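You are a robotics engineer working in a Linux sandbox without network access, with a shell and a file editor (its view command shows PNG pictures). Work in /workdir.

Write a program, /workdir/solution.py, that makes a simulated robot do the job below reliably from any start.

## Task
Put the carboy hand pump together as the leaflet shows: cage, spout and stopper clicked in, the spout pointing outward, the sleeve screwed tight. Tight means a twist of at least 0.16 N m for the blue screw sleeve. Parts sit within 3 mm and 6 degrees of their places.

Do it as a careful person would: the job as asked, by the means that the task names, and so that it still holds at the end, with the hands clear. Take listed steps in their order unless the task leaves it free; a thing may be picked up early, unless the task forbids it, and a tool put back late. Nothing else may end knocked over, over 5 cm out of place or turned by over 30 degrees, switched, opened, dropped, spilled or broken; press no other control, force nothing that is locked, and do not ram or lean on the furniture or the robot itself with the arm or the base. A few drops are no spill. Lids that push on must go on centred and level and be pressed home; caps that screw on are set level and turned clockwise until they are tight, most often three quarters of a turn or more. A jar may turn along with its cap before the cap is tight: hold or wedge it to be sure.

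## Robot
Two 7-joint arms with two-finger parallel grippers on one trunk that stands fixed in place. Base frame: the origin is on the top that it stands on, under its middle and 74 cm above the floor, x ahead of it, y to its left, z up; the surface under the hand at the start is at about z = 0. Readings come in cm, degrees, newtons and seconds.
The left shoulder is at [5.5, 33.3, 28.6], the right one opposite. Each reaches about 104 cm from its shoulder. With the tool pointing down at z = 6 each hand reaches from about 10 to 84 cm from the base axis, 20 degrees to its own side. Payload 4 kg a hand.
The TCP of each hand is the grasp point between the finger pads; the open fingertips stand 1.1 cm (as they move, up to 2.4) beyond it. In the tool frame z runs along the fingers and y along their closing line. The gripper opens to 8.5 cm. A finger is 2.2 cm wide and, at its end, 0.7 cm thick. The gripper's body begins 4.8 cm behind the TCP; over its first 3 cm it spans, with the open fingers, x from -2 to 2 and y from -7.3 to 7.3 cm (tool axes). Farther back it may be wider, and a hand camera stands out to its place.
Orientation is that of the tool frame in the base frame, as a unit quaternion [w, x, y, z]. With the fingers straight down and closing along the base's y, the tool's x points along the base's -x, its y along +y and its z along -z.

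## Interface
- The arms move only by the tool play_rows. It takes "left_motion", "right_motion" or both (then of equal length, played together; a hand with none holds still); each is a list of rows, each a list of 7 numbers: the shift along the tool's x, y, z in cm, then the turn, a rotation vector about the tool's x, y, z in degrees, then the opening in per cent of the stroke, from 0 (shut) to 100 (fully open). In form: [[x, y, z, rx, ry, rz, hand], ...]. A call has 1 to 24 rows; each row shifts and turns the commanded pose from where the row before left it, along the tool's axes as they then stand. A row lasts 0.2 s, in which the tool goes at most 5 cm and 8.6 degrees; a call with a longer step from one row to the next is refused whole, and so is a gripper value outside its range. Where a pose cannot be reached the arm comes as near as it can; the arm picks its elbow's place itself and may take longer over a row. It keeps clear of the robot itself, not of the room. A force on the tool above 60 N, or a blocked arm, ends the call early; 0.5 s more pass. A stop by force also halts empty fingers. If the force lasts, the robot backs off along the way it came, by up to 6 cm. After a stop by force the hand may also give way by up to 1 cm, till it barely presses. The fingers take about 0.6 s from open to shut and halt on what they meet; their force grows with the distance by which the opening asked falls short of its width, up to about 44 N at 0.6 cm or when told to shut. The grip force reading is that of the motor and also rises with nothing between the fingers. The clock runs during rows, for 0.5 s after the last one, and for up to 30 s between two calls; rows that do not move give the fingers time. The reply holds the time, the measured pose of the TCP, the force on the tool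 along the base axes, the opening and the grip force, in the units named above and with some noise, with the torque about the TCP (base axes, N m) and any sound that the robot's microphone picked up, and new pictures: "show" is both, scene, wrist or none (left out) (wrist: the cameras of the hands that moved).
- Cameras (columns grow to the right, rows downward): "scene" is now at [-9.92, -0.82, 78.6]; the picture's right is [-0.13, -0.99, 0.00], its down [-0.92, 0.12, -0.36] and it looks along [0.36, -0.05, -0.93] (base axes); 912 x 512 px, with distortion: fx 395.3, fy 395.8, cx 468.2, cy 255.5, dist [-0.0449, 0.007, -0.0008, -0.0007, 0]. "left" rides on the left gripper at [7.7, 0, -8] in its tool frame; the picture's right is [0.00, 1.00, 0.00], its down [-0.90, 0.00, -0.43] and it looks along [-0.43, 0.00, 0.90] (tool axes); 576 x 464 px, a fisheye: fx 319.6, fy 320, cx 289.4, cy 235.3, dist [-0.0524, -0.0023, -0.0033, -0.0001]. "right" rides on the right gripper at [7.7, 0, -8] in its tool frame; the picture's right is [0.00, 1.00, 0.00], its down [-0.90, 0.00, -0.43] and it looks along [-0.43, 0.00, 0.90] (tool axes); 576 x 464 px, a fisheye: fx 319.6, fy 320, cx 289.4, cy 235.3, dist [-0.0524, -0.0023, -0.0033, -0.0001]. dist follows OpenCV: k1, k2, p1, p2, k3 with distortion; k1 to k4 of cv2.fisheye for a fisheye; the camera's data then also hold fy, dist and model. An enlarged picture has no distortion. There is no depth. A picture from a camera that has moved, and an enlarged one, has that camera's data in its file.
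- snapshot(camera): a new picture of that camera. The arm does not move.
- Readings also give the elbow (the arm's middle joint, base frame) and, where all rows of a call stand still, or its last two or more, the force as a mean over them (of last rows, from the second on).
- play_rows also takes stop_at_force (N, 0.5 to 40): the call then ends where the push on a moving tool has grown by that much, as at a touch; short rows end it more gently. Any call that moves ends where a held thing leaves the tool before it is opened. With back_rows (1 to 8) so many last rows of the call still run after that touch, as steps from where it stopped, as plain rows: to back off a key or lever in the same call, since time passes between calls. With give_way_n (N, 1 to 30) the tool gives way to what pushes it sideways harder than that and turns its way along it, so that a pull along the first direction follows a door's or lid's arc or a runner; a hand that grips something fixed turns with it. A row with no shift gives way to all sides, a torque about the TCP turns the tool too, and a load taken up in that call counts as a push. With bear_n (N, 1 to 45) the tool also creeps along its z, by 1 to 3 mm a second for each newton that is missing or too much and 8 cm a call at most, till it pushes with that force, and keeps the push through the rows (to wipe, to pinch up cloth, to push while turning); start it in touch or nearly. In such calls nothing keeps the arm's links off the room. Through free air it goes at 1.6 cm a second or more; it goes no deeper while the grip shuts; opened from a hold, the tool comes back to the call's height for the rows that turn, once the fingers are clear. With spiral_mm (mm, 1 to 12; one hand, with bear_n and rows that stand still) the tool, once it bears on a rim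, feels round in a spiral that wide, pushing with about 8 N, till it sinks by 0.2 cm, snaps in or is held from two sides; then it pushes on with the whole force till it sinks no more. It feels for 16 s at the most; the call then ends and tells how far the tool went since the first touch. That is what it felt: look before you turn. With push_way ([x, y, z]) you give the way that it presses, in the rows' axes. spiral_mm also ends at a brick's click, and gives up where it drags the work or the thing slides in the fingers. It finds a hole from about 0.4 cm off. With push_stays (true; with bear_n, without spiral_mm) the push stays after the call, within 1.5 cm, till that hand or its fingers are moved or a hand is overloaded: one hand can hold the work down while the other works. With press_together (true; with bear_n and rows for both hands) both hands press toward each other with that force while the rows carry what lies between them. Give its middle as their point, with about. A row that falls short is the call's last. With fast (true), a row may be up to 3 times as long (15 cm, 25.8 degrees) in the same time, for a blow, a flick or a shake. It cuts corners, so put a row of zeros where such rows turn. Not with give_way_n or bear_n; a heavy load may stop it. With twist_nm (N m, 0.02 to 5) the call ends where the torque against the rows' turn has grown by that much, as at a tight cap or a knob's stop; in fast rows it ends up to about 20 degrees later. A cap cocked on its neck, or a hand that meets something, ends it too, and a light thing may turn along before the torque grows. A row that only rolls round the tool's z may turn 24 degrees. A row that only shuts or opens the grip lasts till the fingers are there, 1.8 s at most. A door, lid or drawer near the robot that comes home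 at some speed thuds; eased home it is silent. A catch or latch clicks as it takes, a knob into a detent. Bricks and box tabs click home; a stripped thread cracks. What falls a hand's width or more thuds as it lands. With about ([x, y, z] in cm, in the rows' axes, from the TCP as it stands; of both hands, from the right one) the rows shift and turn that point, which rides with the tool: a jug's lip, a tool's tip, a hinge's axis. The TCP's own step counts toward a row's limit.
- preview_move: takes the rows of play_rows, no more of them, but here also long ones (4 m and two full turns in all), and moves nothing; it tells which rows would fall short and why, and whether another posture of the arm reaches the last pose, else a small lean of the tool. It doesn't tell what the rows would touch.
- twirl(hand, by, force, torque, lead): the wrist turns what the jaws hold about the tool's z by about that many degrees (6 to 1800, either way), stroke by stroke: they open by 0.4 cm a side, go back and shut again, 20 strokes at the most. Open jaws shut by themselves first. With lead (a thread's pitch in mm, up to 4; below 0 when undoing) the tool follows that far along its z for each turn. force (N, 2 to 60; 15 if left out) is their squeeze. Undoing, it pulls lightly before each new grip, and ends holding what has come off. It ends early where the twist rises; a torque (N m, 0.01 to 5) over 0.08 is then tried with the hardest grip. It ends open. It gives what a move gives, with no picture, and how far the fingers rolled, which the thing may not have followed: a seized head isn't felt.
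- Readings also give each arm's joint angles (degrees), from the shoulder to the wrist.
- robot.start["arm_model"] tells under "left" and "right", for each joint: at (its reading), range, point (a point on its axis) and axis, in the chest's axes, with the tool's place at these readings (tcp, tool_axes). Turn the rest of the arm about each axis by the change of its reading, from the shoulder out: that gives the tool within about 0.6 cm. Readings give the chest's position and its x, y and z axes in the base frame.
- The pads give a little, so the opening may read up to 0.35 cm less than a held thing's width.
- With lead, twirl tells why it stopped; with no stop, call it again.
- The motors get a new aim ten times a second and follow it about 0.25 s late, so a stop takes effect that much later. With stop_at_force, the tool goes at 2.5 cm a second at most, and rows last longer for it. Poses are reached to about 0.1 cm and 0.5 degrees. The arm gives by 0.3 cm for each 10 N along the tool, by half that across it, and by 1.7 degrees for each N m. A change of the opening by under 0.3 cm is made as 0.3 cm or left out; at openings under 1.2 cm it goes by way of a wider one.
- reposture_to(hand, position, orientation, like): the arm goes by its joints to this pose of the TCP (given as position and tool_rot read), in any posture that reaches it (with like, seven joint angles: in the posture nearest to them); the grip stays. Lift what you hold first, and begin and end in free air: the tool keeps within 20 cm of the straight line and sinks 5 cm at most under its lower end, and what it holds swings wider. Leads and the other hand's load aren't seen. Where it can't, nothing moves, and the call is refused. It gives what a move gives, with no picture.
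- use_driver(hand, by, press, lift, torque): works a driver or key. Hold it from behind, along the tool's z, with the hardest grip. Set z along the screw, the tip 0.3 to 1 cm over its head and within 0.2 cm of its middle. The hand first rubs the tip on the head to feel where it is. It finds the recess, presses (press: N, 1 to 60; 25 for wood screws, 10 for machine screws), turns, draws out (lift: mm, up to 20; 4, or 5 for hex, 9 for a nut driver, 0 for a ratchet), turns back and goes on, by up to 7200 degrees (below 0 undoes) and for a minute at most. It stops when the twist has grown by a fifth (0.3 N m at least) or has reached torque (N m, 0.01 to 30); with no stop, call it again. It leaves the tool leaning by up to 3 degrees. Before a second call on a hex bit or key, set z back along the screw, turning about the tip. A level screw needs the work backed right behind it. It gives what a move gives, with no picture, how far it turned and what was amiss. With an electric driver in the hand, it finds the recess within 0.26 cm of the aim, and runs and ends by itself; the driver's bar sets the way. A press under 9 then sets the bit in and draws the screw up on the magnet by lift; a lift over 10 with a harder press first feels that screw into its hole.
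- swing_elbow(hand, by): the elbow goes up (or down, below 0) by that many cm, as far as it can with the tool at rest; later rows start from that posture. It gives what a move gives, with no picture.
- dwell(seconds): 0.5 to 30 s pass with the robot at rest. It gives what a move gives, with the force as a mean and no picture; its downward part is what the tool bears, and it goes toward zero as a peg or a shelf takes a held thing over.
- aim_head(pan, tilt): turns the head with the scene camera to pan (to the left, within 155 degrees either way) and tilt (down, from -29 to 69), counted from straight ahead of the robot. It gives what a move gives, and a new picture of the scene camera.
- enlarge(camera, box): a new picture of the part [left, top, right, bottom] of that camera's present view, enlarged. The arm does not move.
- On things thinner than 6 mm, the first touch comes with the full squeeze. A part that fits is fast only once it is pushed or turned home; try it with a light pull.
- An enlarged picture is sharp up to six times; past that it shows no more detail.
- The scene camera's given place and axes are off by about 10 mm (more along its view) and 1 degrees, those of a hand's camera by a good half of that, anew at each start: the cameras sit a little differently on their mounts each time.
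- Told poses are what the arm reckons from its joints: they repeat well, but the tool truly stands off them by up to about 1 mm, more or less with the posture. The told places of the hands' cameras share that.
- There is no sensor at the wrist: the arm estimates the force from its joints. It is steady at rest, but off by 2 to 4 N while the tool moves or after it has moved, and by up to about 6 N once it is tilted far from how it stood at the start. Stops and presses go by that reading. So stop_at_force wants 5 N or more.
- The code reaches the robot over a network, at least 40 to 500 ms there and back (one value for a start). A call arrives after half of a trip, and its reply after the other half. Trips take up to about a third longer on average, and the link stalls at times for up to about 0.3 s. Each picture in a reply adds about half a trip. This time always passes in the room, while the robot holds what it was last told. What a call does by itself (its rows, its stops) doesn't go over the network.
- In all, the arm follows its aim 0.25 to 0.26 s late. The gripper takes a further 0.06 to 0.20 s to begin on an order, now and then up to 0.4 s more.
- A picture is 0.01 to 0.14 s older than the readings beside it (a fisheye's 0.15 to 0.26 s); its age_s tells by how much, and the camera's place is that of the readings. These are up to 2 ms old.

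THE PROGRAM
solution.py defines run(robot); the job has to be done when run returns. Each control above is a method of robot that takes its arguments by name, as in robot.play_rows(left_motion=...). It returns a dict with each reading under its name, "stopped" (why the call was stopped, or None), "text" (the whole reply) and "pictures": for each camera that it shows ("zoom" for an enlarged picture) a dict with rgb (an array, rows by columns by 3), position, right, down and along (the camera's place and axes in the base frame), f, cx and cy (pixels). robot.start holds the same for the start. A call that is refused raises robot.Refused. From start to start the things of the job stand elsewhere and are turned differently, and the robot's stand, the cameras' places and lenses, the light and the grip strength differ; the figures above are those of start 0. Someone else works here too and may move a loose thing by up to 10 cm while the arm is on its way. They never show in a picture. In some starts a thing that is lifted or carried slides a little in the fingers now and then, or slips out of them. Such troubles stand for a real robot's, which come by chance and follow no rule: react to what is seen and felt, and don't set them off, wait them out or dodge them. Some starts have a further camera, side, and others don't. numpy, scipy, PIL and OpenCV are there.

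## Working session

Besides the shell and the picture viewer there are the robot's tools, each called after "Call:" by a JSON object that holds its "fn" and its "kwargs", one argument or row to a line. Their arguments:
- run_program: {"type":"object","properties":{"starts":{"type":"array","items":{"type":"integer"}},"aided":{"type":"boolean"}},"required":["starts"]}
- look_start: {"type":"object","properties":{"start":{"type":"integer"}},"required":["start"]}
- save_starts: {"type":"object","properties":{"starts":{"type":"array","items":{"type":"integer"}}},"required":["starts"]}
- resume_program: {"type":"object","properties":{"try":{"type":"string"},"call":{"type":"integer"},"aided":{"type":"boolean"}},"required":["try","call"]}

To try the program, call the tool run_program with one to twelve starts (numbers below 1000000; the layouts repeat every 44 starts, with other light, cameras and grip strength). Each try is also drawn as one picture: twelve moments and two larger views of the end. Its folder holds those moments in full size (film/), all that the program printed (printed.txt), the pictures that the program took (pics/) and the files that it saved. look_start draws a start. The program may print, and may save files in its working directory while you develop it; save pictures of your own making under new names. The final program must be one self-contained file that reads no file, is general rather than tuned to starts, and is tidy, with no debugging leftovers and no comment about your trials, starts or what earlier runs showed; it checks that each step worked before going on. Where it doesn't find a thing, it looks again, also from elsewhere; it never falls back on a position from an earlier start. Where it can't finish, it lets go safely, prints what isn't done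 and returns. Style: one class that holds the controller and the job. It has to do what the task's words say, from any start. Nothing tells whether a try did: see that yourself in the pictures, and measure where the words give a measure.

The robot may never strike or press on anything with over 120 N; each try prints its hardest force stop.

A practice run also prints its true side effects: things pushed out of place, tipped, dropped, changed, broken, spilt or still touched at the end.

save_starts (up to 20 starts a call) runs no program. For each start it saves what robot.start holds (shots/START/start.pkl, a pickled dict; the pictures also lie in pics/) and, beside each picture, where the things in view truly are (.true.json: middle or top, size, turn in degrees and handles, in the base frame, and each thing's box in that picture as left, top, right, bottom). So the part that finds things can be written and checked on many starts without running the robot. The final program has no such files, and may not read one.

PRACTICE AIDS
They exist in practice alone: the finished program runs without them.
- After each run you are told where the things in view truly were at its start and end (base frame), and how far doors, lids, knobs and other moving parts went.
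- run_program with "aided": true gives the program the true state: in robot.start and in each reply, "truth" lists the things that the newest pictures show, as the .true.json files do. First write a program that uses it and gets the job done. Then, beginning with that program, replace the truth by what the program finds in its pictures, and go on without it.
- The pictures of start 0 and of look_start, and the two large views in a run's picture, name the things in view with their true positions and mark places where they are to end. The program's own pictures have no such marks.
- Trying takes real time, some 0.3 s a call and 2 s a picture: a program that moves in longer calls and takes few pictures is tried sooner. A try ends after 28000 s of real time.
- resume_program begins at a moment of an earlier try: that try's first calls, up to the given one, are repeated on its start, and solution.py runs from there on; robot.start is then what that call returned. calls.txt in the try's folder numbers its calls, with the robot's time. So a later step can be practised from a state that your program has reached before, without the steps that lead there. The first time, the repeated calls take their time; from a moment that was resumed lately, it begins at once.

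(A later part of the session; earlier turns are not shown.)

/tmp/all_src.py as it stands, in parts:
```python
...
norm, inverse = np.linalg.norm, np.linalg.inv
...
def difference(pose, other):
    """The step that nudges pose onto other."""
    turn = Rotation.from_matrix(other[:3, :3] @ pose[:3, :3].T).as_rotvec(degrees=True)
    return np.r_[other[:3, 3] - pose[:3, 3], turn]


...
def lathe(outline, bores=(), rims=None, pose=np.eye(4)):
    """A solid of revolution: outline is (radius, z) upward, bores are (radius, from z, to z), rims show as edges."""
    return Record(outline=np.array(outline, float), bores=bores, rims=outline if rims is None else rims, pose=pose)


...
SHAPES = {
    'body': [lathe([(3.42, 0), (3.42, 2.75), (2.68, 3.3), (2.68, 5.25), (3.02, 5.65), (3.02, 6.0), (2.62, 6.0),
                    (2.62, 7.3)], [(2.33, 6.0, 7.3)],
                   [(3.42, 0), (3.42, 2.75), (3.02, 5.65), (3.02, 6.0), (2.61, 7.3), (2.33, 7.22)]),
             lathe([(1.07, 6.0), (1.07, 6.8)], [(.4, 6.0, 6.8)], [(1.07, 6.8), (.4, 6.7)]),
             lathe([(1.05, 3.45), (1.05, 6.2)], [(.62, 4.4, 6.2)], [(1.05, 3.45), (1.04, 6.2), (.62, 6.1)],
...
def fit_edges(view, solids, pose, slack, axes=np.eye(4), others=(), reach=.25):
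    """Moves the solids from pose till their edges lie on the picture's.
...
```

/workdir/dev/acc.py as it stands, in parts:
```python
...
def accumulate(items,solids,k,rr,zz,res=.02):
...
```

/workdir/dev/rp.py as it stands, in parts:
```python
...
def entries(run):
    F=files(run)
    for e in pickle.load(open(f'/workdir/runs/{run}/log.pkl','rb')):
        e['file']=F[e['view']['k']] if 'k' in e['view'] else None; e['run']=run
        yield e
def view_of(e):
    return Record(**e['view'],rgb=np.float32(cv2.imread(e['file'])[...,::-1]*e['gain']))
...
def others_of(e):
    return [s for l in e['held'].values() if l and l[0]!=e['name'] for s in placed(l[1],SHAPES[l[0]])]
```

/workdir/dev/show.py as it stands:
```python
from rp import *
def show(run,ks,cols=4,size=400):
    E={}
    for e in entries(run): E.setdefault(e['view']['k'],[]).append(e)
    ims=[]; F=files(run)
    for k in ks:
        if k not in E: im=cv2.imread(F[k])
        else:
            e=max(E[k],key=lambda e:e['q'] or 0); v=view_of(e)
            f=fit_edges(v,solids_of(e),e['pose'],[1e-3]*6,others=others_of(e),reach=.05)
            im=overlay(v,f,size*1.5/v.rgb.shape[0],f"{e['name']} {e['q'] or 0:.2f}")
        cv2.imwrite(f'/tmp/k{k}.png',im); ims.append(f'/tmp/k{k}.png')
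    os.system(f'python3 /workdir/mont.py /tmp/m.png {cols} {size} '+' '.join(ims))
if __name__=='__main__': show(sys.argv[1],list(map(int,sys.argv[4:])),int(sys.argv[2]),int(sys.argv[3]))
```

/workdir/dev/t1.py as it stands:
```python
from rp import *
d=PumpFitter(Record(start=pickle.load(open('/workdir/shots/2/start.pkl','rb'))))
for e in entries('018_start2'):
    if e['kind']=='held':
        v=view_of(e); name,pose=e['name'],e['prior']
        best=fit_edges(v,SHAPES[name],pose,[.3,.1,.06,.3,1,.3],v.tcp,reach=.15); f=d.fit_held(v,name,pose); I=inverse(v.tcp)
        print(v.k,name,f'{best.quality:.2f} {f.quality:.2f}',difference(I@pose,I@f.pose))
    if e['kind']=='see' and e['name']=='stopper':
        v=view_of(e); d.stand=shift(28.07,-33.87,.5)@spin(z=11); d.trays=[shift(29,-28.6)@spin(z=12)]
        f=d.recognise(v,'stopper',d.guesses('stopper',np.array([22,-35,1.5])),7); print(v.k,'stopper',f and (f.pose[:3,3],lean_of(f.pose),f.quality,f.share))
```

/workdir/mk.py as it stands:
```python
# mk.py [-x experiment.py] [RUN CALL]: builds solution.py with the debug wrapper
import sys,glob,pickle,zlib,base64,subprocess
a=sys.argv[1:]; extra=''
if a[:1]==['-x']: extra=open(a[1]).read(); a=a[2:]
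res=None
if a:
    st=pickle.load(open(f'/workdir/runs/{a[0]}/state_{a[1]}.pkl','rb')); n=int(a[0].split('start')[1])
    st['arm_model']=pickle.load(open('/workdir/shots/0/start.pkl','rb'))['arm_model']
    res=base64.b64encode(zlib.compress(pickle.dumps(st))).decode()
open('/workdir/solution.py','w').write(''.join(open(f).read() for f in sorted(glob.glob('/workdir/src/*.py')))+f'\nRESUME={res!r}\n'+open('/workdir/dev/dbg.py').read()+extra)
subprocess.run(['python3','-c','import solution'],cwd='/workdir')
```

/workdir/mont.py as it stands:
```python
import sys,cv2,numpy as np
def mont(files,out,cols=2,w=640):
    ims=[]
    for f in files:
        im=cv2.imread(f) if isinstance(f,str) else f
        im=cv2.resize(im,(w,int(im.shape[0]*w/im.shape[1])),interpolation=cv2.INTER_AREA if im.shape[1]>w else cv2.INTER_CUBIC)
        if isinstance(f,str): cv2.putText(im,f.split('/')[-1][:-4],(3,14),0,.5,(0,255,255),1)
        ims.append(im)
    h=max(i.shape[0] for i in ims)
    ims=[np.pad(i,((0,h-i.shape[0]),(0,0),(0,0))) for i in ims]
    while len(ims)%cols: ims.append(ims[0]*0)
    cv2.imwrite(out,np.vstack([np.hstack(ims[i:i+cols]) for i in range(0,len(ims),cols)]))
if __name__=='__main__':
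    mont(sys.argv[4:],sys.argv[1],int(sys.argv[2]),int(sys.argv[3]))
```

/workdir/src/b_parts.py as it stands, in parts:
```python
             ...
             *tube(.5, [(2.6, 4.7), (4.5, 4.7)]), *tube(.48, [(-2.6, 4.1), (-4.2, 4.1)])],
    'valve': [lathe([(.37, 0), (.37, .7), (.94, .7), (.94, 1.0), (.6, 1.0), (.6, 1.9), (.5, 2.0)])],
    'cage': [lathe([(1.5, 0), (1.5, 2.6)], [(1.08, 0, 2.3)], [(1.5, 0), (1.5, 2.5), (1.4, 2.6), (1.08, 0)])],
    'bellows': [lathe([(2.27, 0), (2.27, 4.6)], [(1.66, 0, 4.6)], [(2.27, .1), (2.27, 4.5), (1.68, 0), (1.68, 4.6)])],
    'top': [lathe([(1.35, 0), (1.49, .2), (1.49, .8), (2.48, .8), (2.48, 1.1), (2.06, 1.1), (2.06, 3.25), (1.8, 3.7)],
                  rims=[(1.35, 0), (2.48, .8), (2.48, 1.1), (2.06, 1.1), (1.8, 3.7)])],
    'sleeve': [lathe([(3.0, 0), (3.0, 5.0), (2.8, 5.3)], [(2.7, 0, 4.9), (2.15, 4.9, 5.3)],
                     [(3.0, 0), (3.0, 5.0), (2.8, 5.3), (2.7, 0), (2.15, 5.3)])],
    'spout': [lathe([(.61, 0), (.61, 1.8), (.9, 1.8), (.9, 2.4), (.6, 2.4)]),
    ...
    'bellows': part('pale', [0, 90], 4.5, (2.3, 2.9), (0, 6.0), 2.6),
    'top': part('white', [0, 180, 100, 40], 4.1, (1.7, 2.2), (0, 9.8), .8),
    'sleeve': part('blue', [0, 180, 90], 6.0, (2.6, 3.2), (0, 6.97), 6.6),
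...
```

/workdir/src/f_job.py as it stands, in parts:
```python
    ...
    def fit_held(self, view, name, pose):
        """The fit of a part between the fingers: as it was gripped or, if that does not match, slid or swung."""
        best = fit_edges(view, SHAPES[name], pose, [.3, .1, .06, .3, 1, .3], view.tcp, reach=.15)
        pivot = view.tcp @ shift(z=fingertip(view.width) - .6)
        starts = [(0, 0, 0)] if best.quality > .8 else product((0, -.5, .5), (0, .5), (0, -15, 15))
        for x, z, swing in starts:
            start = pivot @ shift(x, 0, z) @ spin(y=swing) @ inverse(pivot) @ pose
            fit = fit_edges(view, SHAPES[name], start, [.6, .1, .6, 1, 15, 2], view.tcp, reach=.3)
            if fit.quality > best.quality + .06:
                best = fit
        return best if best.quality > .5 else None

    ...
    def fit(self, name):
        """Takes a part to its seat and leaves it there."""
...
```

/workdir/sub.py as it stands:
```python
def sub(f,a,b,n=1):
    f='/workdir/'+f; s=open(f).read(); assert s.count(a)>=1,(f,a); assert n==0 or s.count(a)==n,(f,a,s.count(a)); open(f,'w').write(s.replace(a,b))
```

View /tmp/m.png

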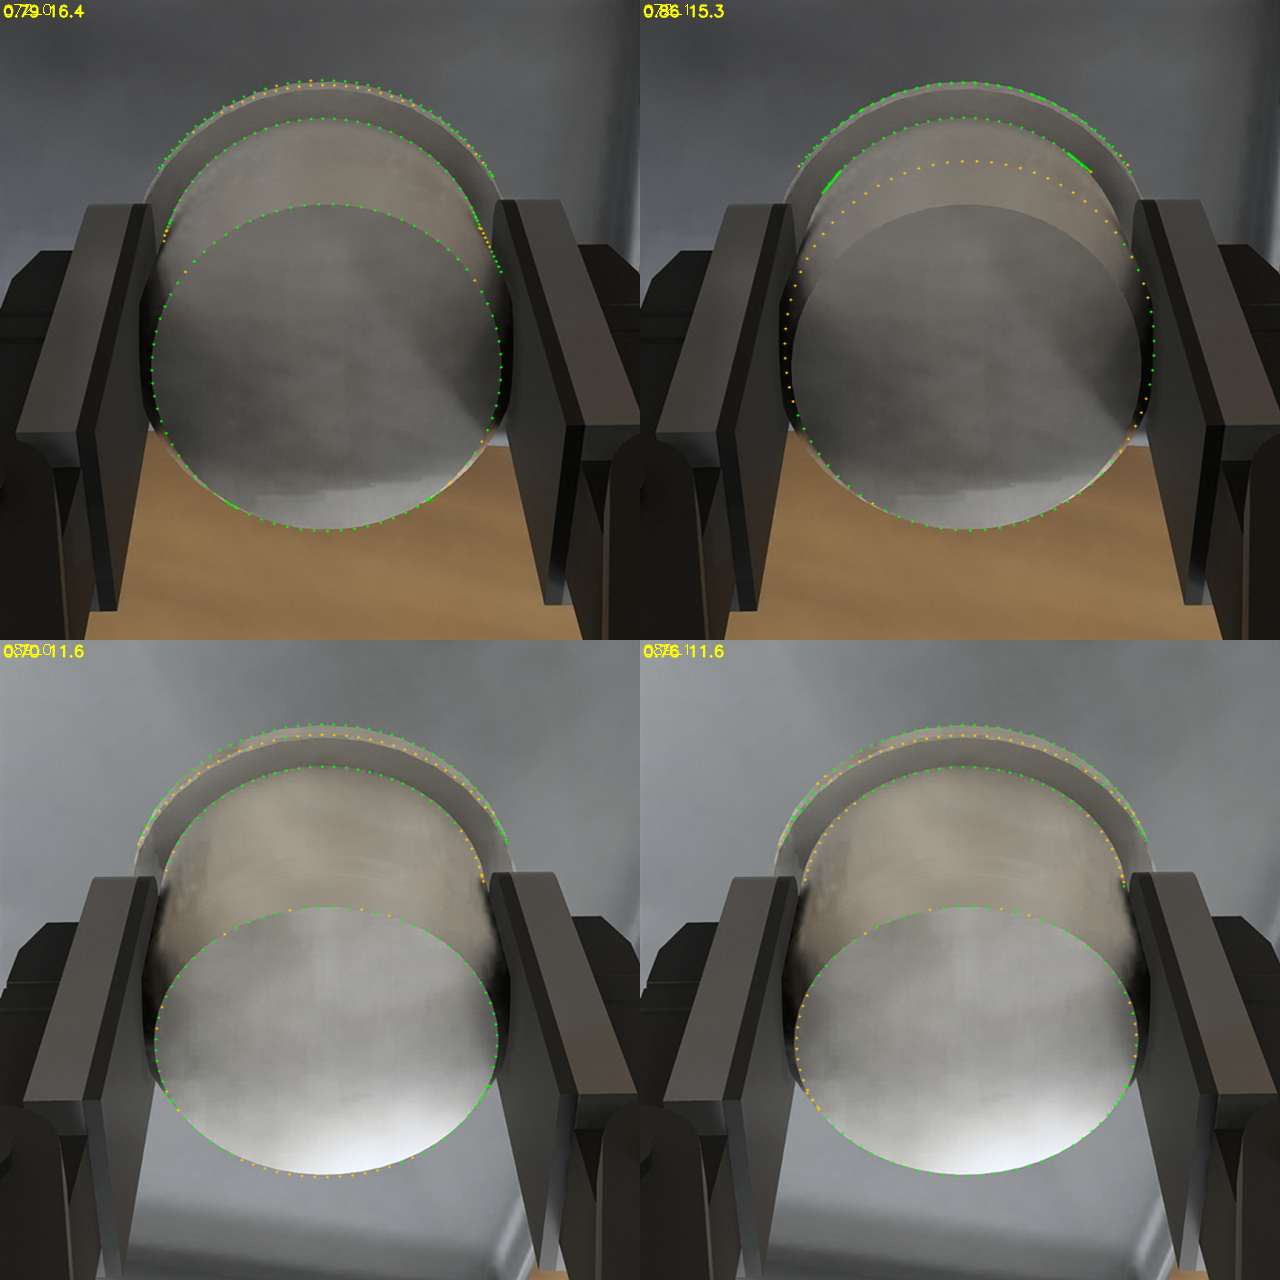

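```bash
cd /workdir; python3 - <<'E'
from sub import sub
B,C,D,E_,F='src/b_parts.py','src/c_geom.py','src/d_arm.py','src/e_class.py','src/f_job.py'
sub(B,"""    'top': [lathe([(1.35, 0), (1.49, .2), (1.49, .8), (2.48, .8), (2.48, 1.1), (2.06, 1.1), (2.06, 3.25), (1.8, 3.7)],
                  rims=[(1.35, 0), (2.48, .8), (2.48, 1.1), (2.06, 1.1), (1.8, 3.7)])],
""","""    'top': [lathe([(1.35, 0), (1.49, .2), (1.49, .8), (2.48, .8), (2.48, 1.0), (2.39, 1.1), (2.06, 1.1), (2.06, 3.25),
                   (1.8, 3.7)], rims=[(1.35, 0), (2.48, .8), (2.39, 1.1), (2.06, 1.1), (1.79, 3.7)])],
""")
sub(F,"""        starts = [(0, 0, 0)] if best.quality > .8 else product((0, -.5, .5), (0, .5), (0, -15, 15))
""","""        starts = [(0, 0, 0)] if best.quality > .85 else product((0, -.5, .5), (0, .5), (0, -15, 15))
        bar = best.score + .1 * abs(best.score) + .2
""")
sub(F,"""            if fit.quality > best.quality + .06:
                best = fit
""","""            if fit.score > bar:
                best, bar = fit, fit.score
""")
E
cd dev; OMP_NUM_THREADS=1 python3 t1.py | grep -v -e spout -e stopper; OMP_NUM_THREADS=1 timeout 500 python3 pl.py 2 9 14
```

```text
44 valve 0.88 0.88 [ 0.    0.02  0.03  0.07 -0.16  0.  ]
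46 valve 0.89 0.89 [-0.04 -0.04 -0.    0.04  0.04  0.  ]
48 valve 0.94 0.94 [-0.    0.05 -0.01  0.04  0.01  0.  ]
53 cage 0.94 0.94 [-0.02 -0.03  0.03  0.03 -0.    0.  ]
55 cage 0.95 0.95 [ 0.03 -0.01 -0.01 -0.01  0.1   0.  ]
57 cage 0.94 0.94 [-0.01 -0.01 -0.04  0.03 -0.    0.  ]
63 bellows 0.82 0.82 [-0.03 -0.01 -0.05 -0.09  0.09  0.  ]
65 bellows 0.81 0.81 [-0.07 -0.07 -0.09 -0.08 -2.24  0.  ]
67 bellows 0.81 0.81 [ 0.06  0.03 -0.05 -0.05 -0.04  0.  ]
72 top 0.72 0.72 [-0.04 -0.02 -0.   -0.05 -0.7  -0.01]
74 top 0.81 0.81 [ 0.07  0.   -0.08  0.02  1.76  0.01]
76 top 0.81 0.81 [-0.   -0.   -0.09  0.05  1.96  0.02]
78 top 0.80 0.77 [-0.06  0.06  0.49 -0.12 11.16 -0.26]
80 top 0.81 0.81 [ 0.06 -0.01 -0.08  0.02  1.65  0.01]
82 top 0.58 0.66 [-0.07 -0.    0.43  0.08 10.2   0.14]
84 top 0.78 0.77 [-0.06 -0.01  0.44  0.03  9.68  0.08]
86 top 0.76 0.77 [-0.01  0.04  0.38  0.05  8.88  0.08]
89 top 0.58 0.58 [-0.11 -0.01  0.07 -0.06 -0.74 -0.  ]
91 top 0.66 0.66 [-0.03 -0.03  0.03 -0.04  0.7  -0.  ]
93 top 0.63 0.63 [ 0.04 -0.01  0.04 -0.03  0.81 -0.  ]
98 sleeve 0.88 0.88 [-0.05 -0.01  0.02  0.11  0.3  -0.  ]
100 sleeve 0.89 0.89 [ 0.05  0.04 -0.05  0.03  0.06 -0.  ]
102 sleeve 0.86 0.86 [ 0.02 -0.05 -0.02 -0.01 -0.02  0.  ]
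2 val:r0.1/g0/l0 cag:r0.1/g0/l0 Pr0.8 bel:l0.3/g0/l0 top:l0.5/g15/l15 sle:r0.3/g0/l0 MOVE[  0.   0. -15.] T:l1.1@136 MOVE[ -0.   0. 135.] spo:r1.0/g15/l15 Pr0.8 sto:l2.2/g30/l30 Pl2.2 30s
9 val:r1.1/g30/l30 cag:r0.6/g15/l15 Pl0.8 bel:r0.0/g0/l0 top:l0.5/g15/l15 sle:r0.5/g15/l15 MOVE[  0.   0. -90.] T:r1.0@-115 spo:r1.6/g15/l15 Pr0.8 MOVE[  0.  -0. -15.] sto:l2.2/g30/l30 Pl3.4 158s
14 val:l0.6/g15/l15 cag:l0.2/g0/l0 Pr0.8 bel:r0.0/g0/l0 top:l0.5/g15/l15 sle:r0.2/g0/l0 T:l0.9@149 MOVE[ 0.  4. 45.] spo:r1.2/g15/l15 Pr0.7 sto:l2.1/g30/l30 Pl3.1 51s
```

```bash
cd /workdir/dev; cat > t3.py <<'E'
from rp import *
V=[(view_of(e),e['prior'],[.3,.1,.1,.3,1,.3],True) for e in entries('018_start2') if e['kind']=='held' and e['view']['k'] in (72,89,91,93)]
V+=[(view_of(e),e['pose'],[.3,.3,.1,.2,.2,.1],False) for e in entries('018_start2') if e['kind']=='see' and e['name']=='top' and e['q'] and e['q']>.6 and norm(e['pose'][:3,3]-e['view']['eye'][:3,3])<24]
V+=[(view_of(e),e['prior'],[.3,.3,.1,.2,.2,.1],False) for e in entries('019_start2') if e['name']=='top']
print(len(V))
def shape(p):
    ro,zl,rt,zt,rw,rf,zf=p
    return [lathe([(1.35,0),(1.49,.2),(1.49,.8),(ro,.8),(ro,zt-.1),(rt,zt),(rw,zt),(rw,3.25),(rf,zf)],rims=[(1.35,0),(ro,zl),(rt,zt),(rw,zt),(rf,zf)])]
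def ev(p,show=False):
    F=[fit_edges(v,shape(p),T,s,v.tcp if h else np.eye(4),reach=.15) for v,T,s,h in V]
    if show: print(np.array([f.quality for f in F]),[difference(T,f.pose)[[2,3,4]] for f,(v,T,s,h) in zip(F,V)])
    return np.mean([f.quality+f.hit.mean() for f in F])
p=np.array([2.48,.8,2.39,1.1,2.06,1.79,3.7]); b=ev(p,1)
for step in (.04,.02,.02,.01):
    for i in (0,1,2,3,4,5):
        for s in (step,-step):
            while True:
                q=p.copy(); q[i]+=s; c=ev(q)
                if c>b+.002: p,b=q,c
                else: break
    print(p,b)
ev(p,1)
E
OMP_NUM_THREADS=1 timeout 550 python3 t3.py
```

```text
9
[0.72 0.62 0.67 0.66 0.54 0.56 0.77 0.47 0.54] [array([-0.01,  0.67,  0.23]), array([-0.09, -0.24,  0.7 ]), array([-0.03, -0.6 , -0.35]), array([-0.05, -0.71, -0.39]), array([0.07, 0.1 , 0.02]), array([0.09, 0.1 , 0.02]), array([-0.01, -0.1 , -0.03]), array([-0.06, -0.02,  0.01]), array([-0.05, -0.03,  0.06])]
[2.44 0.84 2.43 1.14 2.06 1.79 3.7 ] 1.612457743659598
[2.46 0.9  2.43 1.16 2.06 1.79 3.7 ] 1.6886484177931793
[2.46 0.92 2.43 1.16 2.06 1.79 3.7 ] 1.6983081812562806
[2.46 0.92 2.44 1.18 2.06 1.79 3.7 ] 1.7242146490787258
[0.92 0.9  0.93 0.9  0.86 0.87 0.97 0.73 0.77] [array([0.  , 0.43, 0.12]), array([-0.06, -0.18,  0.32]), array([ 0.  , -1.04, -0.62]), array([-0.02, -1.11, -0.63]), array([0.01, 0.06, 0.03]), array([0.03, 0.05, 0.04]), array([-0.03, -0.02, -0.07]), array([-0.06, -0.1 ,  0.01]), array([-0.03,  0.  ,  0.09])]
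```

```bash
cd /workdir/dev; grep -n SEAT ../runs/018_start2/log.txt | cut -c1-190; cat > t4.py <<'E'
from rp import *
import copy
name=sys.argv[1]
V=[(view_of(e),e['prior'],[.3,.1,.1,.3,1,.3],True,[]) for e in entries('018_start2') if e['kind']=='held' and e['name']==name][:3]
S=[e for e in entries('018_start2') if e['kind']=='see' and e['name']==name and e['q'] and e['q']>.6 and not (name=='body' and e['fitted'])]
V+=[(view_of(e),e['pose'],[.3,.3,.05,.2,.2,2],False,others_of(e)) for e in S[-8:]]
V+=[(view_of(e),e['prior'],[.3,.3,.1,.2,.2,.1],False,[]) for e in entries('019_start2') if e['name']==name and name!='valve']
print(name,len(V))
S0=SHAPES[name]
keys=sorted({(i,a,round(float(pt[a]),3)) for i,s in enumerate(S0) for pt in s.rims for a in (0,1)}|{(i,0,round(float(pt[0]),3)) for i,s in enumerate(S0) if len(s.rims) for pt in s.outline})
def shape(d):
    out=[]
    for i,s in enumerate(S0):
        f=lambda pt:[pt[a]+d.get((i,a,round(float(pt[a]),3)),0) for a in (0,1)]
        o=np.array([f(p) for p in s.outline]); o[:,1]=np.maximum.accumulate(o[:,1])
        out.append(Record(outline=o,bores=[(f((r,0))[0],f((0,l))[1],f((0,h))[1]) for r,l,h in s.bores],rims=[f(p) for p in s.rims],pose=s.pose))
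    return out
def ev(d,show=False):
    F=[fit_edges(v,shape(d),T,s,v.tcp if h else np.eye(4),reach=.15,others=o) for v,T,s,h,o in V]
    if show: print(np.array([f.quality for f in F]))
    return np.mean([f.quality+f.hit.mean() for f in F])
d={}; b=ev(d,1)
for step in (.04,.02):
    for k in keys:
        for s in (step,-step):
            while abs(d.get(k,0)+s)<.17:
                q={**d,k:d.get(k,0)+s}; c=ev(q)
                if c>b+.006: d,b=q,c
                else: break
print({(i,'rz'[a],v):round(x,2) for (i,a,v),x in d.items()},b); ev(d,1)
E
export OMP_NUM_THREADS=1; (for n in valve cage bellows sleeve; do timeout 250 python3 t4.py $n; done > /tmp/a.txt 2>&1 &  timeout 560 python3 t4.py body > /tmp/b.txt 2>&1; wait); cat /tmp/a.txt /tmp/b.txt
```

```text
56:[109] SEAT valve (array([ 0.05, -0.02,  0.16,  0.07,  0.31, -0.  ]), np.float64(0.9221945496475169)) ('true', array([0.06, 0.03, 7.1 ]), 0, 'yaw', -96.0, 'bodytilt', 0)
71:[135] SEAT cage (array([ 0.02, -0.02,  0.15, -0.26, -0.09, -0.  ]), np.float64(0.8816804492915594)) ('true', array([-0.03, -0.02,  7.4 ]), 0, 'yaw', -128.0, 'bodytilt', 0)
97:[177] SEAT bellows (array([ 0.  ,  0.  , -0.02, -0.01,  0.07, -0.  ]), np.float64(0.8132443830678269)) ('true', array([ 0.1 , -0.06,  8.3 ]), 0, 'yaw', -25.0, 'bodytilt', 0)
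157:[264] SEAT top (array([ 0.01, -0.  ,  0.03, -0.76, -0.88,  0.01]), np.float64(0.4751176085680217)) ('true', array([-0.03, -0.01, 11.7 ]), 0, 'yaw', -154.0, 'bodytilt', 0)
173:[295] SEAT sleeve (array([ 0.  , -0.03,  0.06, -0.48, -0.08,  0.  ]), np.float64(0.8462963037823772)) ('true', array([0.06, 0.04, 9.6 ]), 0, 'yaw', -28.0, 'bodytilt', 0)
222:[409] SEAT sleeve (array([ 0.06,  0.03, -0.86,  0.37, -0.72,  0.  ]), np.float64(0.62524922486558)) ('true', array([ 0.06, -0.05,  8.7 ]), 0, 'yaw', -29.0, 'bodytilt', 0)
264:[474] SEAT spout (array([ 0.02, -0.04,  0.3 ,  0.49,  1.75,  1.55]), np.float64(0.8477153833939961)) ('true', array([8.61, 0.24, 8.5 ]), 0, 'yaw', 4.0, 'bodytilt', 0)
valve 5
[0.91 0.89 0.93 0.84 0.91]
{(0, 'z', 1.0): 0.04, (0, 'z', 2.0): 0.02} 1.7608924487078075
[0.95 0.95 0.94 0.84 0.9 ]
cage 6
[0.95 0.94 0.94 0.87 0.96 0.98]
{} 1.7794356060837648
[0.95 0.94 0.94 0.87 0.96 0.98]
bellows 6
[0.82 0.82 0.8  0.8  0.85 0.49]
{(0, 'z', 0.1): -0.08, (0, 'z', 4.5): -0.04, (0, 'z', 4.6): 0.04, (0, 'r', 1.68): 0.02} 1.5589095261898807
[0.87 0.84 0.89 0.82 0.85 0.65]
sleeve 6
[0.88 0.89 0.86 0.81 0.9  0.75]
{(0, 'r', 2.15): -0.04, (0, 'z', 5.0): 0.08, (0, 'z', 5.3): -0.02} 1.782018737058942
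[0.93 0.93 0.92 0.88 0.92 0.86]
body 8
[0.83 0.82 0.88 0.85 0.8  0.86 0.86 0.84]
{(0, 'r', 2.61): 0.04, (0, 'r', 2.62): 0.04, (0, 'z', 6.0): 0.08, (0, 'r', 3.02): -0.02} 1.6506354576470486
[0.83 0.82 0.89 0.85 0.83 0.87 0.87 0.86]
```

```bash
cd /workdir; python3 - <<'E'
from sub import sub
B='src/b_parts.py'
sub(B,"""(1.49, .8), (2.48, .8), (2.48, 1.0), (2.39, 1.1), (2.06, 1.1), (2.06, 3.25),
                   (1.8, 3.7)], rims=[(1.35, 0), (2.48, .8), (2.39, 1.1), (2.06, 1.1), (1.79, 3.7)])],""","""(1.49, .8), (2.36, .8), (2.46, .9), (2.46, 1.18), (2.06, 1.18), (2.06, 3.25),
                   (1.8, 3.7)], rims=[(1.35, 0), (2.46, .92), (2.44, 1.18), (2.06, 1.18), (1.79, 3.7)])],""")
sub(B,"(.94, 1.0), (.6, 1.0)","(.94, 1.03), (.6, 1.03)")
sub(B,"(3.0, 5.0)","(3.0, 5.08)",2)
sub(B,"(2.15, 4.9, 5.3)","(2.11, 4.9, 5.3)"); sub(B,"(2.15, 5.3)","(2.11, 5.3)")
sub(B,"[(2.27, .1), (2.27, 4.5), (1.68, 0), (1.68, 4.6)]","[(2.27, .04), (2.27, 4.48), (1.7, 0), (1.7, 4.6)]")
sub(B,"(0, 9.8), .8)","(0, 9.82), .8)")
E
python3 mk.py
```

```text
(no output)
```

Call:
{"fn": "run_program", "kwargs": {
  "starts": [0,1,6,9],
  "aided": true
}}

```text
start 0: the program ran to its end; ended at 534 s after 205 calls; force stops 0; side effects: none; picture: runs/020_start0/film.png
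truly, at the start (base frame, cm): hand pump body middle [19.0, 7.8, 3.7], turned -25.0 degrees; red mushroom valve middle [29.6, 32.5, 1.4], turned -9.0 degrees; pale blue bellows middle [17.7, 27.6, 2.7], turned 82.0 degrees; white push top middle [16.1, -15.3, 2.3], turned 162.0 degrees; white valve cage middle [24.2, 21.7, 1.7], turned -35.0 degrees; blue screw sleeve middle [26.5, -15.3, 3.1], turned -169.0 degrees; white spout middle [25.4, -23.4, 4.6], turned -2.0 degrees; red vent stopper middle [31.9, -25.2, 1.2], turned 130.0 degrees; hand pump leaflet middle [49.1, 3.1, 13.3], turned -89.0 degrees; spout parts tray middle [24.3, -18.5, 2.5], turned -92.0 degrees; valve parts tray middle [25.2, 28.2, 0.7], turned -89.0 degrees
truly, at the end (base frame, cm): hand pump body middle [19.0, 7.8, 3.7], turned -25.0 degrees; red mushroom valve middle [29.6, 32.5, 1.4], turned -9.0 degrees; pale blue bellows middle [17.7, 27.6, 2.7], turned 82.0 degrees; white push top middle [16.1, -15.3, 2.3], turned 162.0 degrees; white valve cage middle [24.2, 21.7, 1.7], turned -35.0 degrees; blue screw sleeve middle [26.5, -15.3, 3.1], turned -169.0 degrees; white spout middle [25.4, -23.4, 4.6], turned -2.0 degrees; red vent stopper middle [31.9, -25.2, 1.2], turned 130.0 degrees; valve parts tray middle [25.2, 28.2, 0.7], turned -89.0 degrees; spout parts tray middle [24.3, -18.5, 2.5], turned -92.0 degrees
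truly, parts that move: carboy pump slides from 0 (shut) to 30 (open) mm: -0 at the start, -0 to -0 on the way, -0 at the end
[50] looking round: the body is not where it was
[100] looking round: the body is not where it was
[150] looking round: the body is not where it was
[200] looking round: the body is not where it was
[205] Not done: valve, cage, bellows, top, sleeve, spout, stopper.

start 1: the program ran to its end; ended at 1806 s after 1004 calls; force stops 0; side effects: none; picture: runs/020_start1/film.png
truly, at the start (base frame, cm): hand pump body middle [29.2, -6.9, 3.7], turned -37.0 degrees; red mushroom valve middle [27.8, 19.8, 1.4], turned 105.0 degrees; pale blue bellows middle [21.3, 10.9, 2.7], turned 36.0 degrees; white push top middle [22.2, -26.6, 2.3], turned 89.0 degrees; white valve cage middle [30.4, 10.0, 1.7], turned 71.0 degrees; blue screw sleeve middle [38.0, -25.4, 3.1], turned 179.0 degrees; white spout middle [31.0, -35.7, 4.6], turned -2.0 degrees; red vent stopper middle [30.2, -25.5, 1.2], turned -106.0 degrees; hand pump leaflet middle [54.5, -7.7, 13.3], turned -92.0 degrees; spout parts tray middle [29.9, -30.9, 2.5], turned -92.0 degrees; carboy pump middle [93.0, 26.0, 26.7], slid to -0.0 (shut 0.0, open 3.0)
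truly, at the end (base frame, cm): hand pump body middle [29.5, -7.0, 3.7], turned -89.0 degrees; pale blue bellows middle [29.5, -6.7, 8.3], turned -67.0 degrees; white push top middle [29.5, -6.7, 11.7], turned 60.0 degrees; white valve cage middle [29.5, -6.6, 7.3], turned -34.0 degrees; blue screw sleeve middle [29.5, -6.6, 8.7], turned 105.0 degrees; white spout middle [31.2, -35.8, 5.5], turned -2.0 degrees; red vent stopper middle [30.3, -25.6, 1.2], turned -45.0 degrees; spout parts tray middle [29.9, -30.9, 2.5], turned -92.0 degrees; valve parts tray middle [22.6, 13.7, 0.7], turned -84.0 degrees
truly, parts that move: carboy pump slides from 0 (shut) to 30 (open) mm: -0 at the start, -0 to -0 on the way, -0 at the end
[167] bellows: the bellows is not where it was
[189] bellows: the bellows is not where it was
[451] spout: the spout cannot be brought to its seat
[479] spout: the spout cannot be brought to its seat
[525] spout: the spout cannot be brought to its seat
[546] spout: the spout cannot be brought to its seat
[617] spout: the spout has moved
[745] spout: it or the body is not to be seen
[874] spout: it or the body is not to be seen
[999] spout: it or the body is not to be seen
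[1004] Not done: spout, stopper.

start 6: the program ran to its end; ended at 3114 s after 1522 calls; force stops 1, the hardest at 103 N; side effects: none; picture: runs/020_start6/film.png
truly, at the start (base frame, cm): hand pump body middle [30.2, 1.5, 3.7], turned 115.0 degrees; red mushroom valve middle [26.1, 26.2, 1.4], turned 109.0 degrees; pale blue bellows middle [34.9, 30.5, 2.7], turned -173.0 degrees; white push top middle [22.2, -14.7, 2.3], turned -32.0 degrees; white valve cage middle [21.8, 27.0, 1.7], turned 80.0 degrees; blue screw sleeve middle [34.6, -17.3, 3.1], turned -12.0 degrees; white spout middle [30.7, -24.1, 4.6], turned 2.0 degrees; red vent stopper middle [23.2, -23.4, 1.2], turned 23.0 degrees; hand pump leaflet middle [53.7, 5.2, 13.3], turned -87.0 degrees; valve parts tray middle [28.7, 28.2, 0.7], turned -91.0 degrees; spout parts tray middle [29.2, -19.4, 2.5], turned -88.0 degrees
truly, at the end (base frame, cm): hand pump body middle [25.4, -17.2, 4.1], turned -92.0 degrees; red mushroom valve middle [25.4, -16.8, 7.5], turned -147.0 degrees; pale blue bellows middle [25.4, -16.8, 8.7], turned 150.0 degrees; white push top middle [25.4, -16.9, 12.1], turned 140.0 degrees; white valve cage middle [25.4, -16.8, 7.7], turned -14.0 degrees; blue screw sleeve middle [25.4, -16.8, 9.1], turned -89.0 degrees; white spout middle [33.0, -24.4, 3.0], turned 7.0 degrees; red vent stopper middle [23.2, -23.2, 1.2], turned 74.0 degrees; valve parts tray middle [28.7, 28.2, 0.7], turned -91.0 degrees; spout parts tray middle [29.2, -19.3, 2.5], turned -88.0 degrees
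truly, parts that move: carboy pump slides from 0 (shut) to 30 (open) mm: -0 at the start, -0 to -0 on the way, -0 at the end
[188] bellows: the bellows is not where it was
[301] sleeve: the body has moved
[319] sleeve: the body has moved
[385] sleeve: the body has moved
[406] sleeve: the body has moved
[499] spout: the spout cannot be brought to its seat
[557] spout: the spout does not go in
[588] spout: the spout is not where it was
[737] spout: it or the body is not to be seen
[887] spout: it or the body is not to be seen
[1048] spout: it or the body is not to be seen
[1205] spout: it or the body is not to be seen
[1359] spout: it or the body is not to be seen
[1517] spout: it or the body is not to be seen
[1522] Not done: spout, stopper.

start 9: the program ran to its end; ended at 2213 s after 896 calls; force stops 0; side effects: none; picture: runs/020_start9/film.png
truly, at the start (base frame, cm): hand pump body middle [19.7, 2.5, 3.7], turned -25.0 degrees; red mushroom valve middle [16.5, 27.7, 1.4], turned 65.0 degrees; pale blue bellows middle [31.9, 17.1, 2.7], turned -53.0 degrees; white push top middle [18.1, -22.9, 2.3], turned -85.0 degrees; white valve cage middle [21.2, 24.8, 1.7], turned 157.0 degrees; blue screw sleeve middle [29.5, -22.4, 3.1], turned 86.0 degrees; white spout middle [26.6, -30.9, 4.6], turned 5.0 degrees; red vent stopper middle [17.4, -31.8, 1.6], turned -85.0 degrees; hand pump leaflet middle [50.0, 5.8, 13.3], turned -92.0 degrees; valve parts tray middle [24.5, 22.7, 0.7], turned -91.0 degrees; spout parts tray middle [24.9, -26.3, 2.5], turned -85.0 degrees; carboy pump middle [88.0, 31.0, 26.7], slid to -0.0 (shut 0.0, open 3.0)
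truly, at the end (base frame, cm): hand pump body middle [20.1, 22.0, 4.1], turned -141.0 degrees; red mushroom valve middle [20.4, 22.2, 7.5], turned 73.0 degrees; pale blue bellows middle [20.4, 22.2, 8.7], turned -179.0 degrees; white push top middle [20.5, 22.2, 12.1], turned -71.0 degrees; white valve cage middle [20.4, 22.2, 7.7], turned -164.0 degrees; blue screw sleeve middle [20.4, 22.2, 9.9], turned -19.0 degrees; white spout middle [26.6, -30.9, 4.6], turned 5.0 degrees; red vent stopper middle [17.4, -31.8, 1.6], turned -85.0 degrees; spout parts tray middle [24.9, -26.3, 2.5], turned -85.0 degrees; valve parts tray middle [24.4, 22.7, 0.7], turned -91.0 degrees; hand pump leaflet middle [50.7, 5.6, 13.3], turned -91.0 degrees
truly, parts that move: carboy pump slides from 0 (shut) to 30 (open) mm: -0 at the start, -0 to -0 on the way, -0 at the end
[78] looking round: the body is not where it was
[309] sleeve: the body is not where it was
[387] sleeve: the sleeve is not where it was
[453] sleeve: it or the body is not to be seen
[538] sleeve: it or the body is not to be seen
[605] sleeve: it or the body is not to be seen
[671] sleeve: it or the body is not to be seen
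[756] sleeve: it or the body is not to be seen
[824] sleeve: it or the body is not to be seen
[891] sleeve: it or the body is not to be seen
[896] Not done: sleeve, spout, stopper.
```

```bash
cd /workdir; grep -h WALL runs/020_start*/log.txt | cut -c1-260; grep -v route runs/020_start0/log.txt | head -22 | cut -c1-200
```

```text
[205] WALL {'play_rows': (10, 8), 'reposture_to': (131, 270), 'snapshot': (24, 25), 'enlarge': (40, 64)} total 436 cpu 62
[1004] WALL {'play_rows': (223, 449), 'reposture_to': (362, 735), 'snapshot': (48, 42), 'enlarge': (371, 392)} total 1927 cpu 280
[1522] WALL {'play_rows': (249, 729), 'reposture_to': (478, 1203), 'snapshot': (72, 81), 'enlarge': (723, 1036)} total 3687 cpu 536
[896] WALL {'play_rows': (102, 159), 'reposture_to': (536, 1580), 'snapshot': (93, 85), 'enlarge': (165, 203)} total 2344 cpu 283
[9] leaflet (array([ 43.5, -60.5]), -93) trays [(array([25.5, 28. ]), 0), (array([ 24.5, -18. ]), 0)] [([49.1, 3.1], -89.0), ([24.3, -18.5], -92.0), ([25.2, 28.2], -89.0)]
[12] see#4 r body 24 [18.34  9.4   0.04] yaw -25 lean 0 q 0.57 share 0.74 sc 37.6 err [-0.29  1.42  0.04  0.3 ]
[18] leaflet (array([ 7., 66.]), 90) trays [(array([25. , 29.5]), 0), (array([ 24.5, -18. ]), 0)] [([49.1, 3.1], -89.0), ([24.3, -18.5], -92.0), ([25.2, 28.2], -89.0)]
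[25] leaflet (array([40. ,  2.5]), 0) trays [(array([25., 28.]), 0), (array([ 24.5, -17.5]), 0)] [([49.1, 3.1], -89.0), ([24.3, -18.5], -92.0), ([25.2, 28.2], -89.0)]
[33] leaflet (array([39.5,  3. ]), 0) trays [(array([25., 29.]), 178), (array([ 24.5, -17.5]), 0)] [([49.1, 3.1], -89.0), ([24.3, -18.5], -92.0), ([25.2, 28.2], -89.0)]
[35] see#11 r body 24 [18.27  9.99  0.03] yaw -24 lean 0 q 0.56 share 0.69 sc 32.2 err [-0.35  2.02  0.03  0.86]
[42] leaflet (array([41. ,  2.5]), 0) trays [(array([25.5, 27.5]), 0), (array([ 24.5, -17.5]), 0)] [([49.1, 3.1], -89.0), ([24.3, -18.5], -92.0), ([25.2, 28.2], -89.0)]
[43] see#13 l body 24 [19.31  5.92  0.01] yaw -24 lean 0 q 0.67 share 0.69 sc 47.2 err [ 0.68 -2.06  0.01  0.6 ]
[50] see#15 l body 1 [18.56  9.06  1.13] yaw -25 lean 1 q 0.85 share 0.81 sc 70.2 err [-0.06  1.09  1.13  0.43]
[50] PRINT looking round: the body is not where it was
[50] SETBACK
[59] leaflet (array([ 43.5, -61. ]), -93) trays [(array([25.5, 28. ]), 0), (array([ 24.5, -18. ]), 0)] [([49.1, 3.1], -89.0), ([24.3, -18.5], -92.0), ([25.2, 28.2], -89.0)]
[62] see#20 r body 24 [18.37  9.38  0.04] yaw -25 lean 0 q 0.57 share 0.74 sc 37.4 err [-0.26  1.41  0.04  0.24]
[68] leaflet (array([ 7., 66.]), 90) trays [(array([25. , 29.5]), 2), (array([ 24.5, -18. ]), 0)] [([49.1, 3.1], -89.0), ([24.3, -18.5], -92.0), ([25.2, 28.2], -89.0)]
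[75] leaflet (array([40. ,  2.5]), 0) trays [(array([25., 28.]), 0), (array([ 24.5, -17.5]), 0)] [([49.1, 3.1], -89.0), ([24.3, -18.5], -92.0), ([25.2, 28.2], -89.0)]
[83] leaflet (array([40. ,  2.5]), 0) trays [(array([25., 29.]), 178), (array([ 24.5, -17.5]), 0)] [([49.1, 3.1], -89.0), ([24.3, -18.5], -92.0), ([25.2, 28.2], -89.0)]
[85] see#27 r body 24 [18.28  9.98  0.03] yaw -24 lean 0 q 0.55 share 0.76 sc 31.5 err [-0.34  2.    0.03  0.55]
[92] leaflet (array([40.5,  2.5]), 0) trays [(array([25. , 27.5]), 178), (array([ 24.5, -17.5]), 0)] [([49.1, 3.1], -89.0), ([24.3, -18.5], -92.0), ([25.2, 28.2], -89.0)]
[93] see#29 l body 24 [19.28  5.93  0.01] yaw -24 lean 0 q 0.68 share 0.68 sc 48.4 err [ 0.66 -2.05  0.01  0.55]
[100] see#31 l body 1 [18.55  9.09  1.12] yaw -25 lean 1 q 0.85 share 0.81 sc 70.7 err [-0.08  1.12  1.12  0.45]
[100] PRINT looking round: the body is not where it was
[100] SETBACK
```

View /workdir/runs/020_start6/film.png

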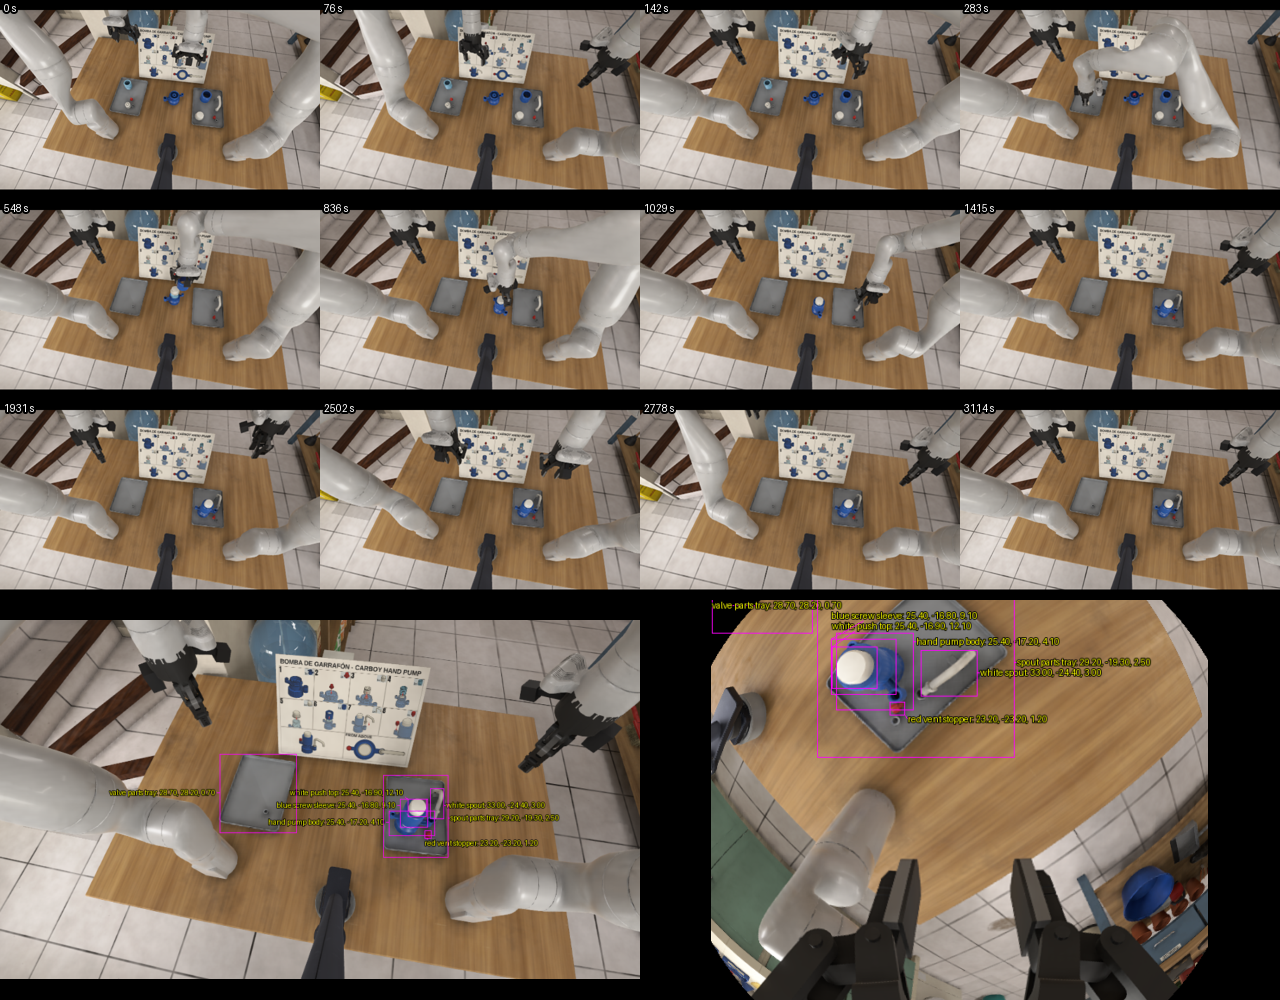

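```bash
cd /workdir/dev; python3 show.py 020_start0 3 500 0 1 4 13 15 12; grep -h -A6 '"hand pump body"' ../shots/0/pics/*scene.true.json | tr -d '\n ' | cut -c1-300; echo; grep route ../runs/020_start0/log.txt | head -9
```

```text
{"time_s":0.0,"things":[{"name":"handpumpbody","centre":[19.0,7.8,3.7],"size":[12.2,6.8,7.3],"yaw":-25.0,"tilt":0,"foot_top_z":[0.0,7.3],"box":[398,235,434,295]},{"name":"redmushroomvalve","centre":[29.6,32.5,1.4],"size":[1.9,1.9,2.0],"yaw":-9.0,"tilt":0,"foot_top_z":[0.4,2.4],"box":[295,235,305,244

[2] route right [ 27.92 -18.9   36.  ] [ 32  -7   0 103   0  84 148] 2 0.0s
[5] route left [27.93 18.89 36.01] [ 32  -7   0 103   0  84 148] 2 0.0s
[13] route left [28.   32.87 36.01] [  0 -13   0 108   0  85  50] 2 0.0s
[15] route right [53.59 -8.1  36.27] [ 18  34 -22  52  12  96 145] 2 0.0s
[18] route right [ 27.99 -32.87  36.  ] [  0 -13   0 108   0  85  50] 2 0.0s
[21] route left [53.55 12.07 36.27] [ 12  31 -24  57  12  94 148] 2 0.0s
[26] route left [28.   32.87 36.01] [  0 -13   0 108   0  85  50] 2 0.0s
[29] route right [ 29.51 -39.28  35.82] [ -69  -12  -41  105   -8   85 -150] 2 0.0s
[35] route right [ 27.99 -32.87  36.  ] [  0 -13   0 108   0  85  50] 2 0.0s
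```

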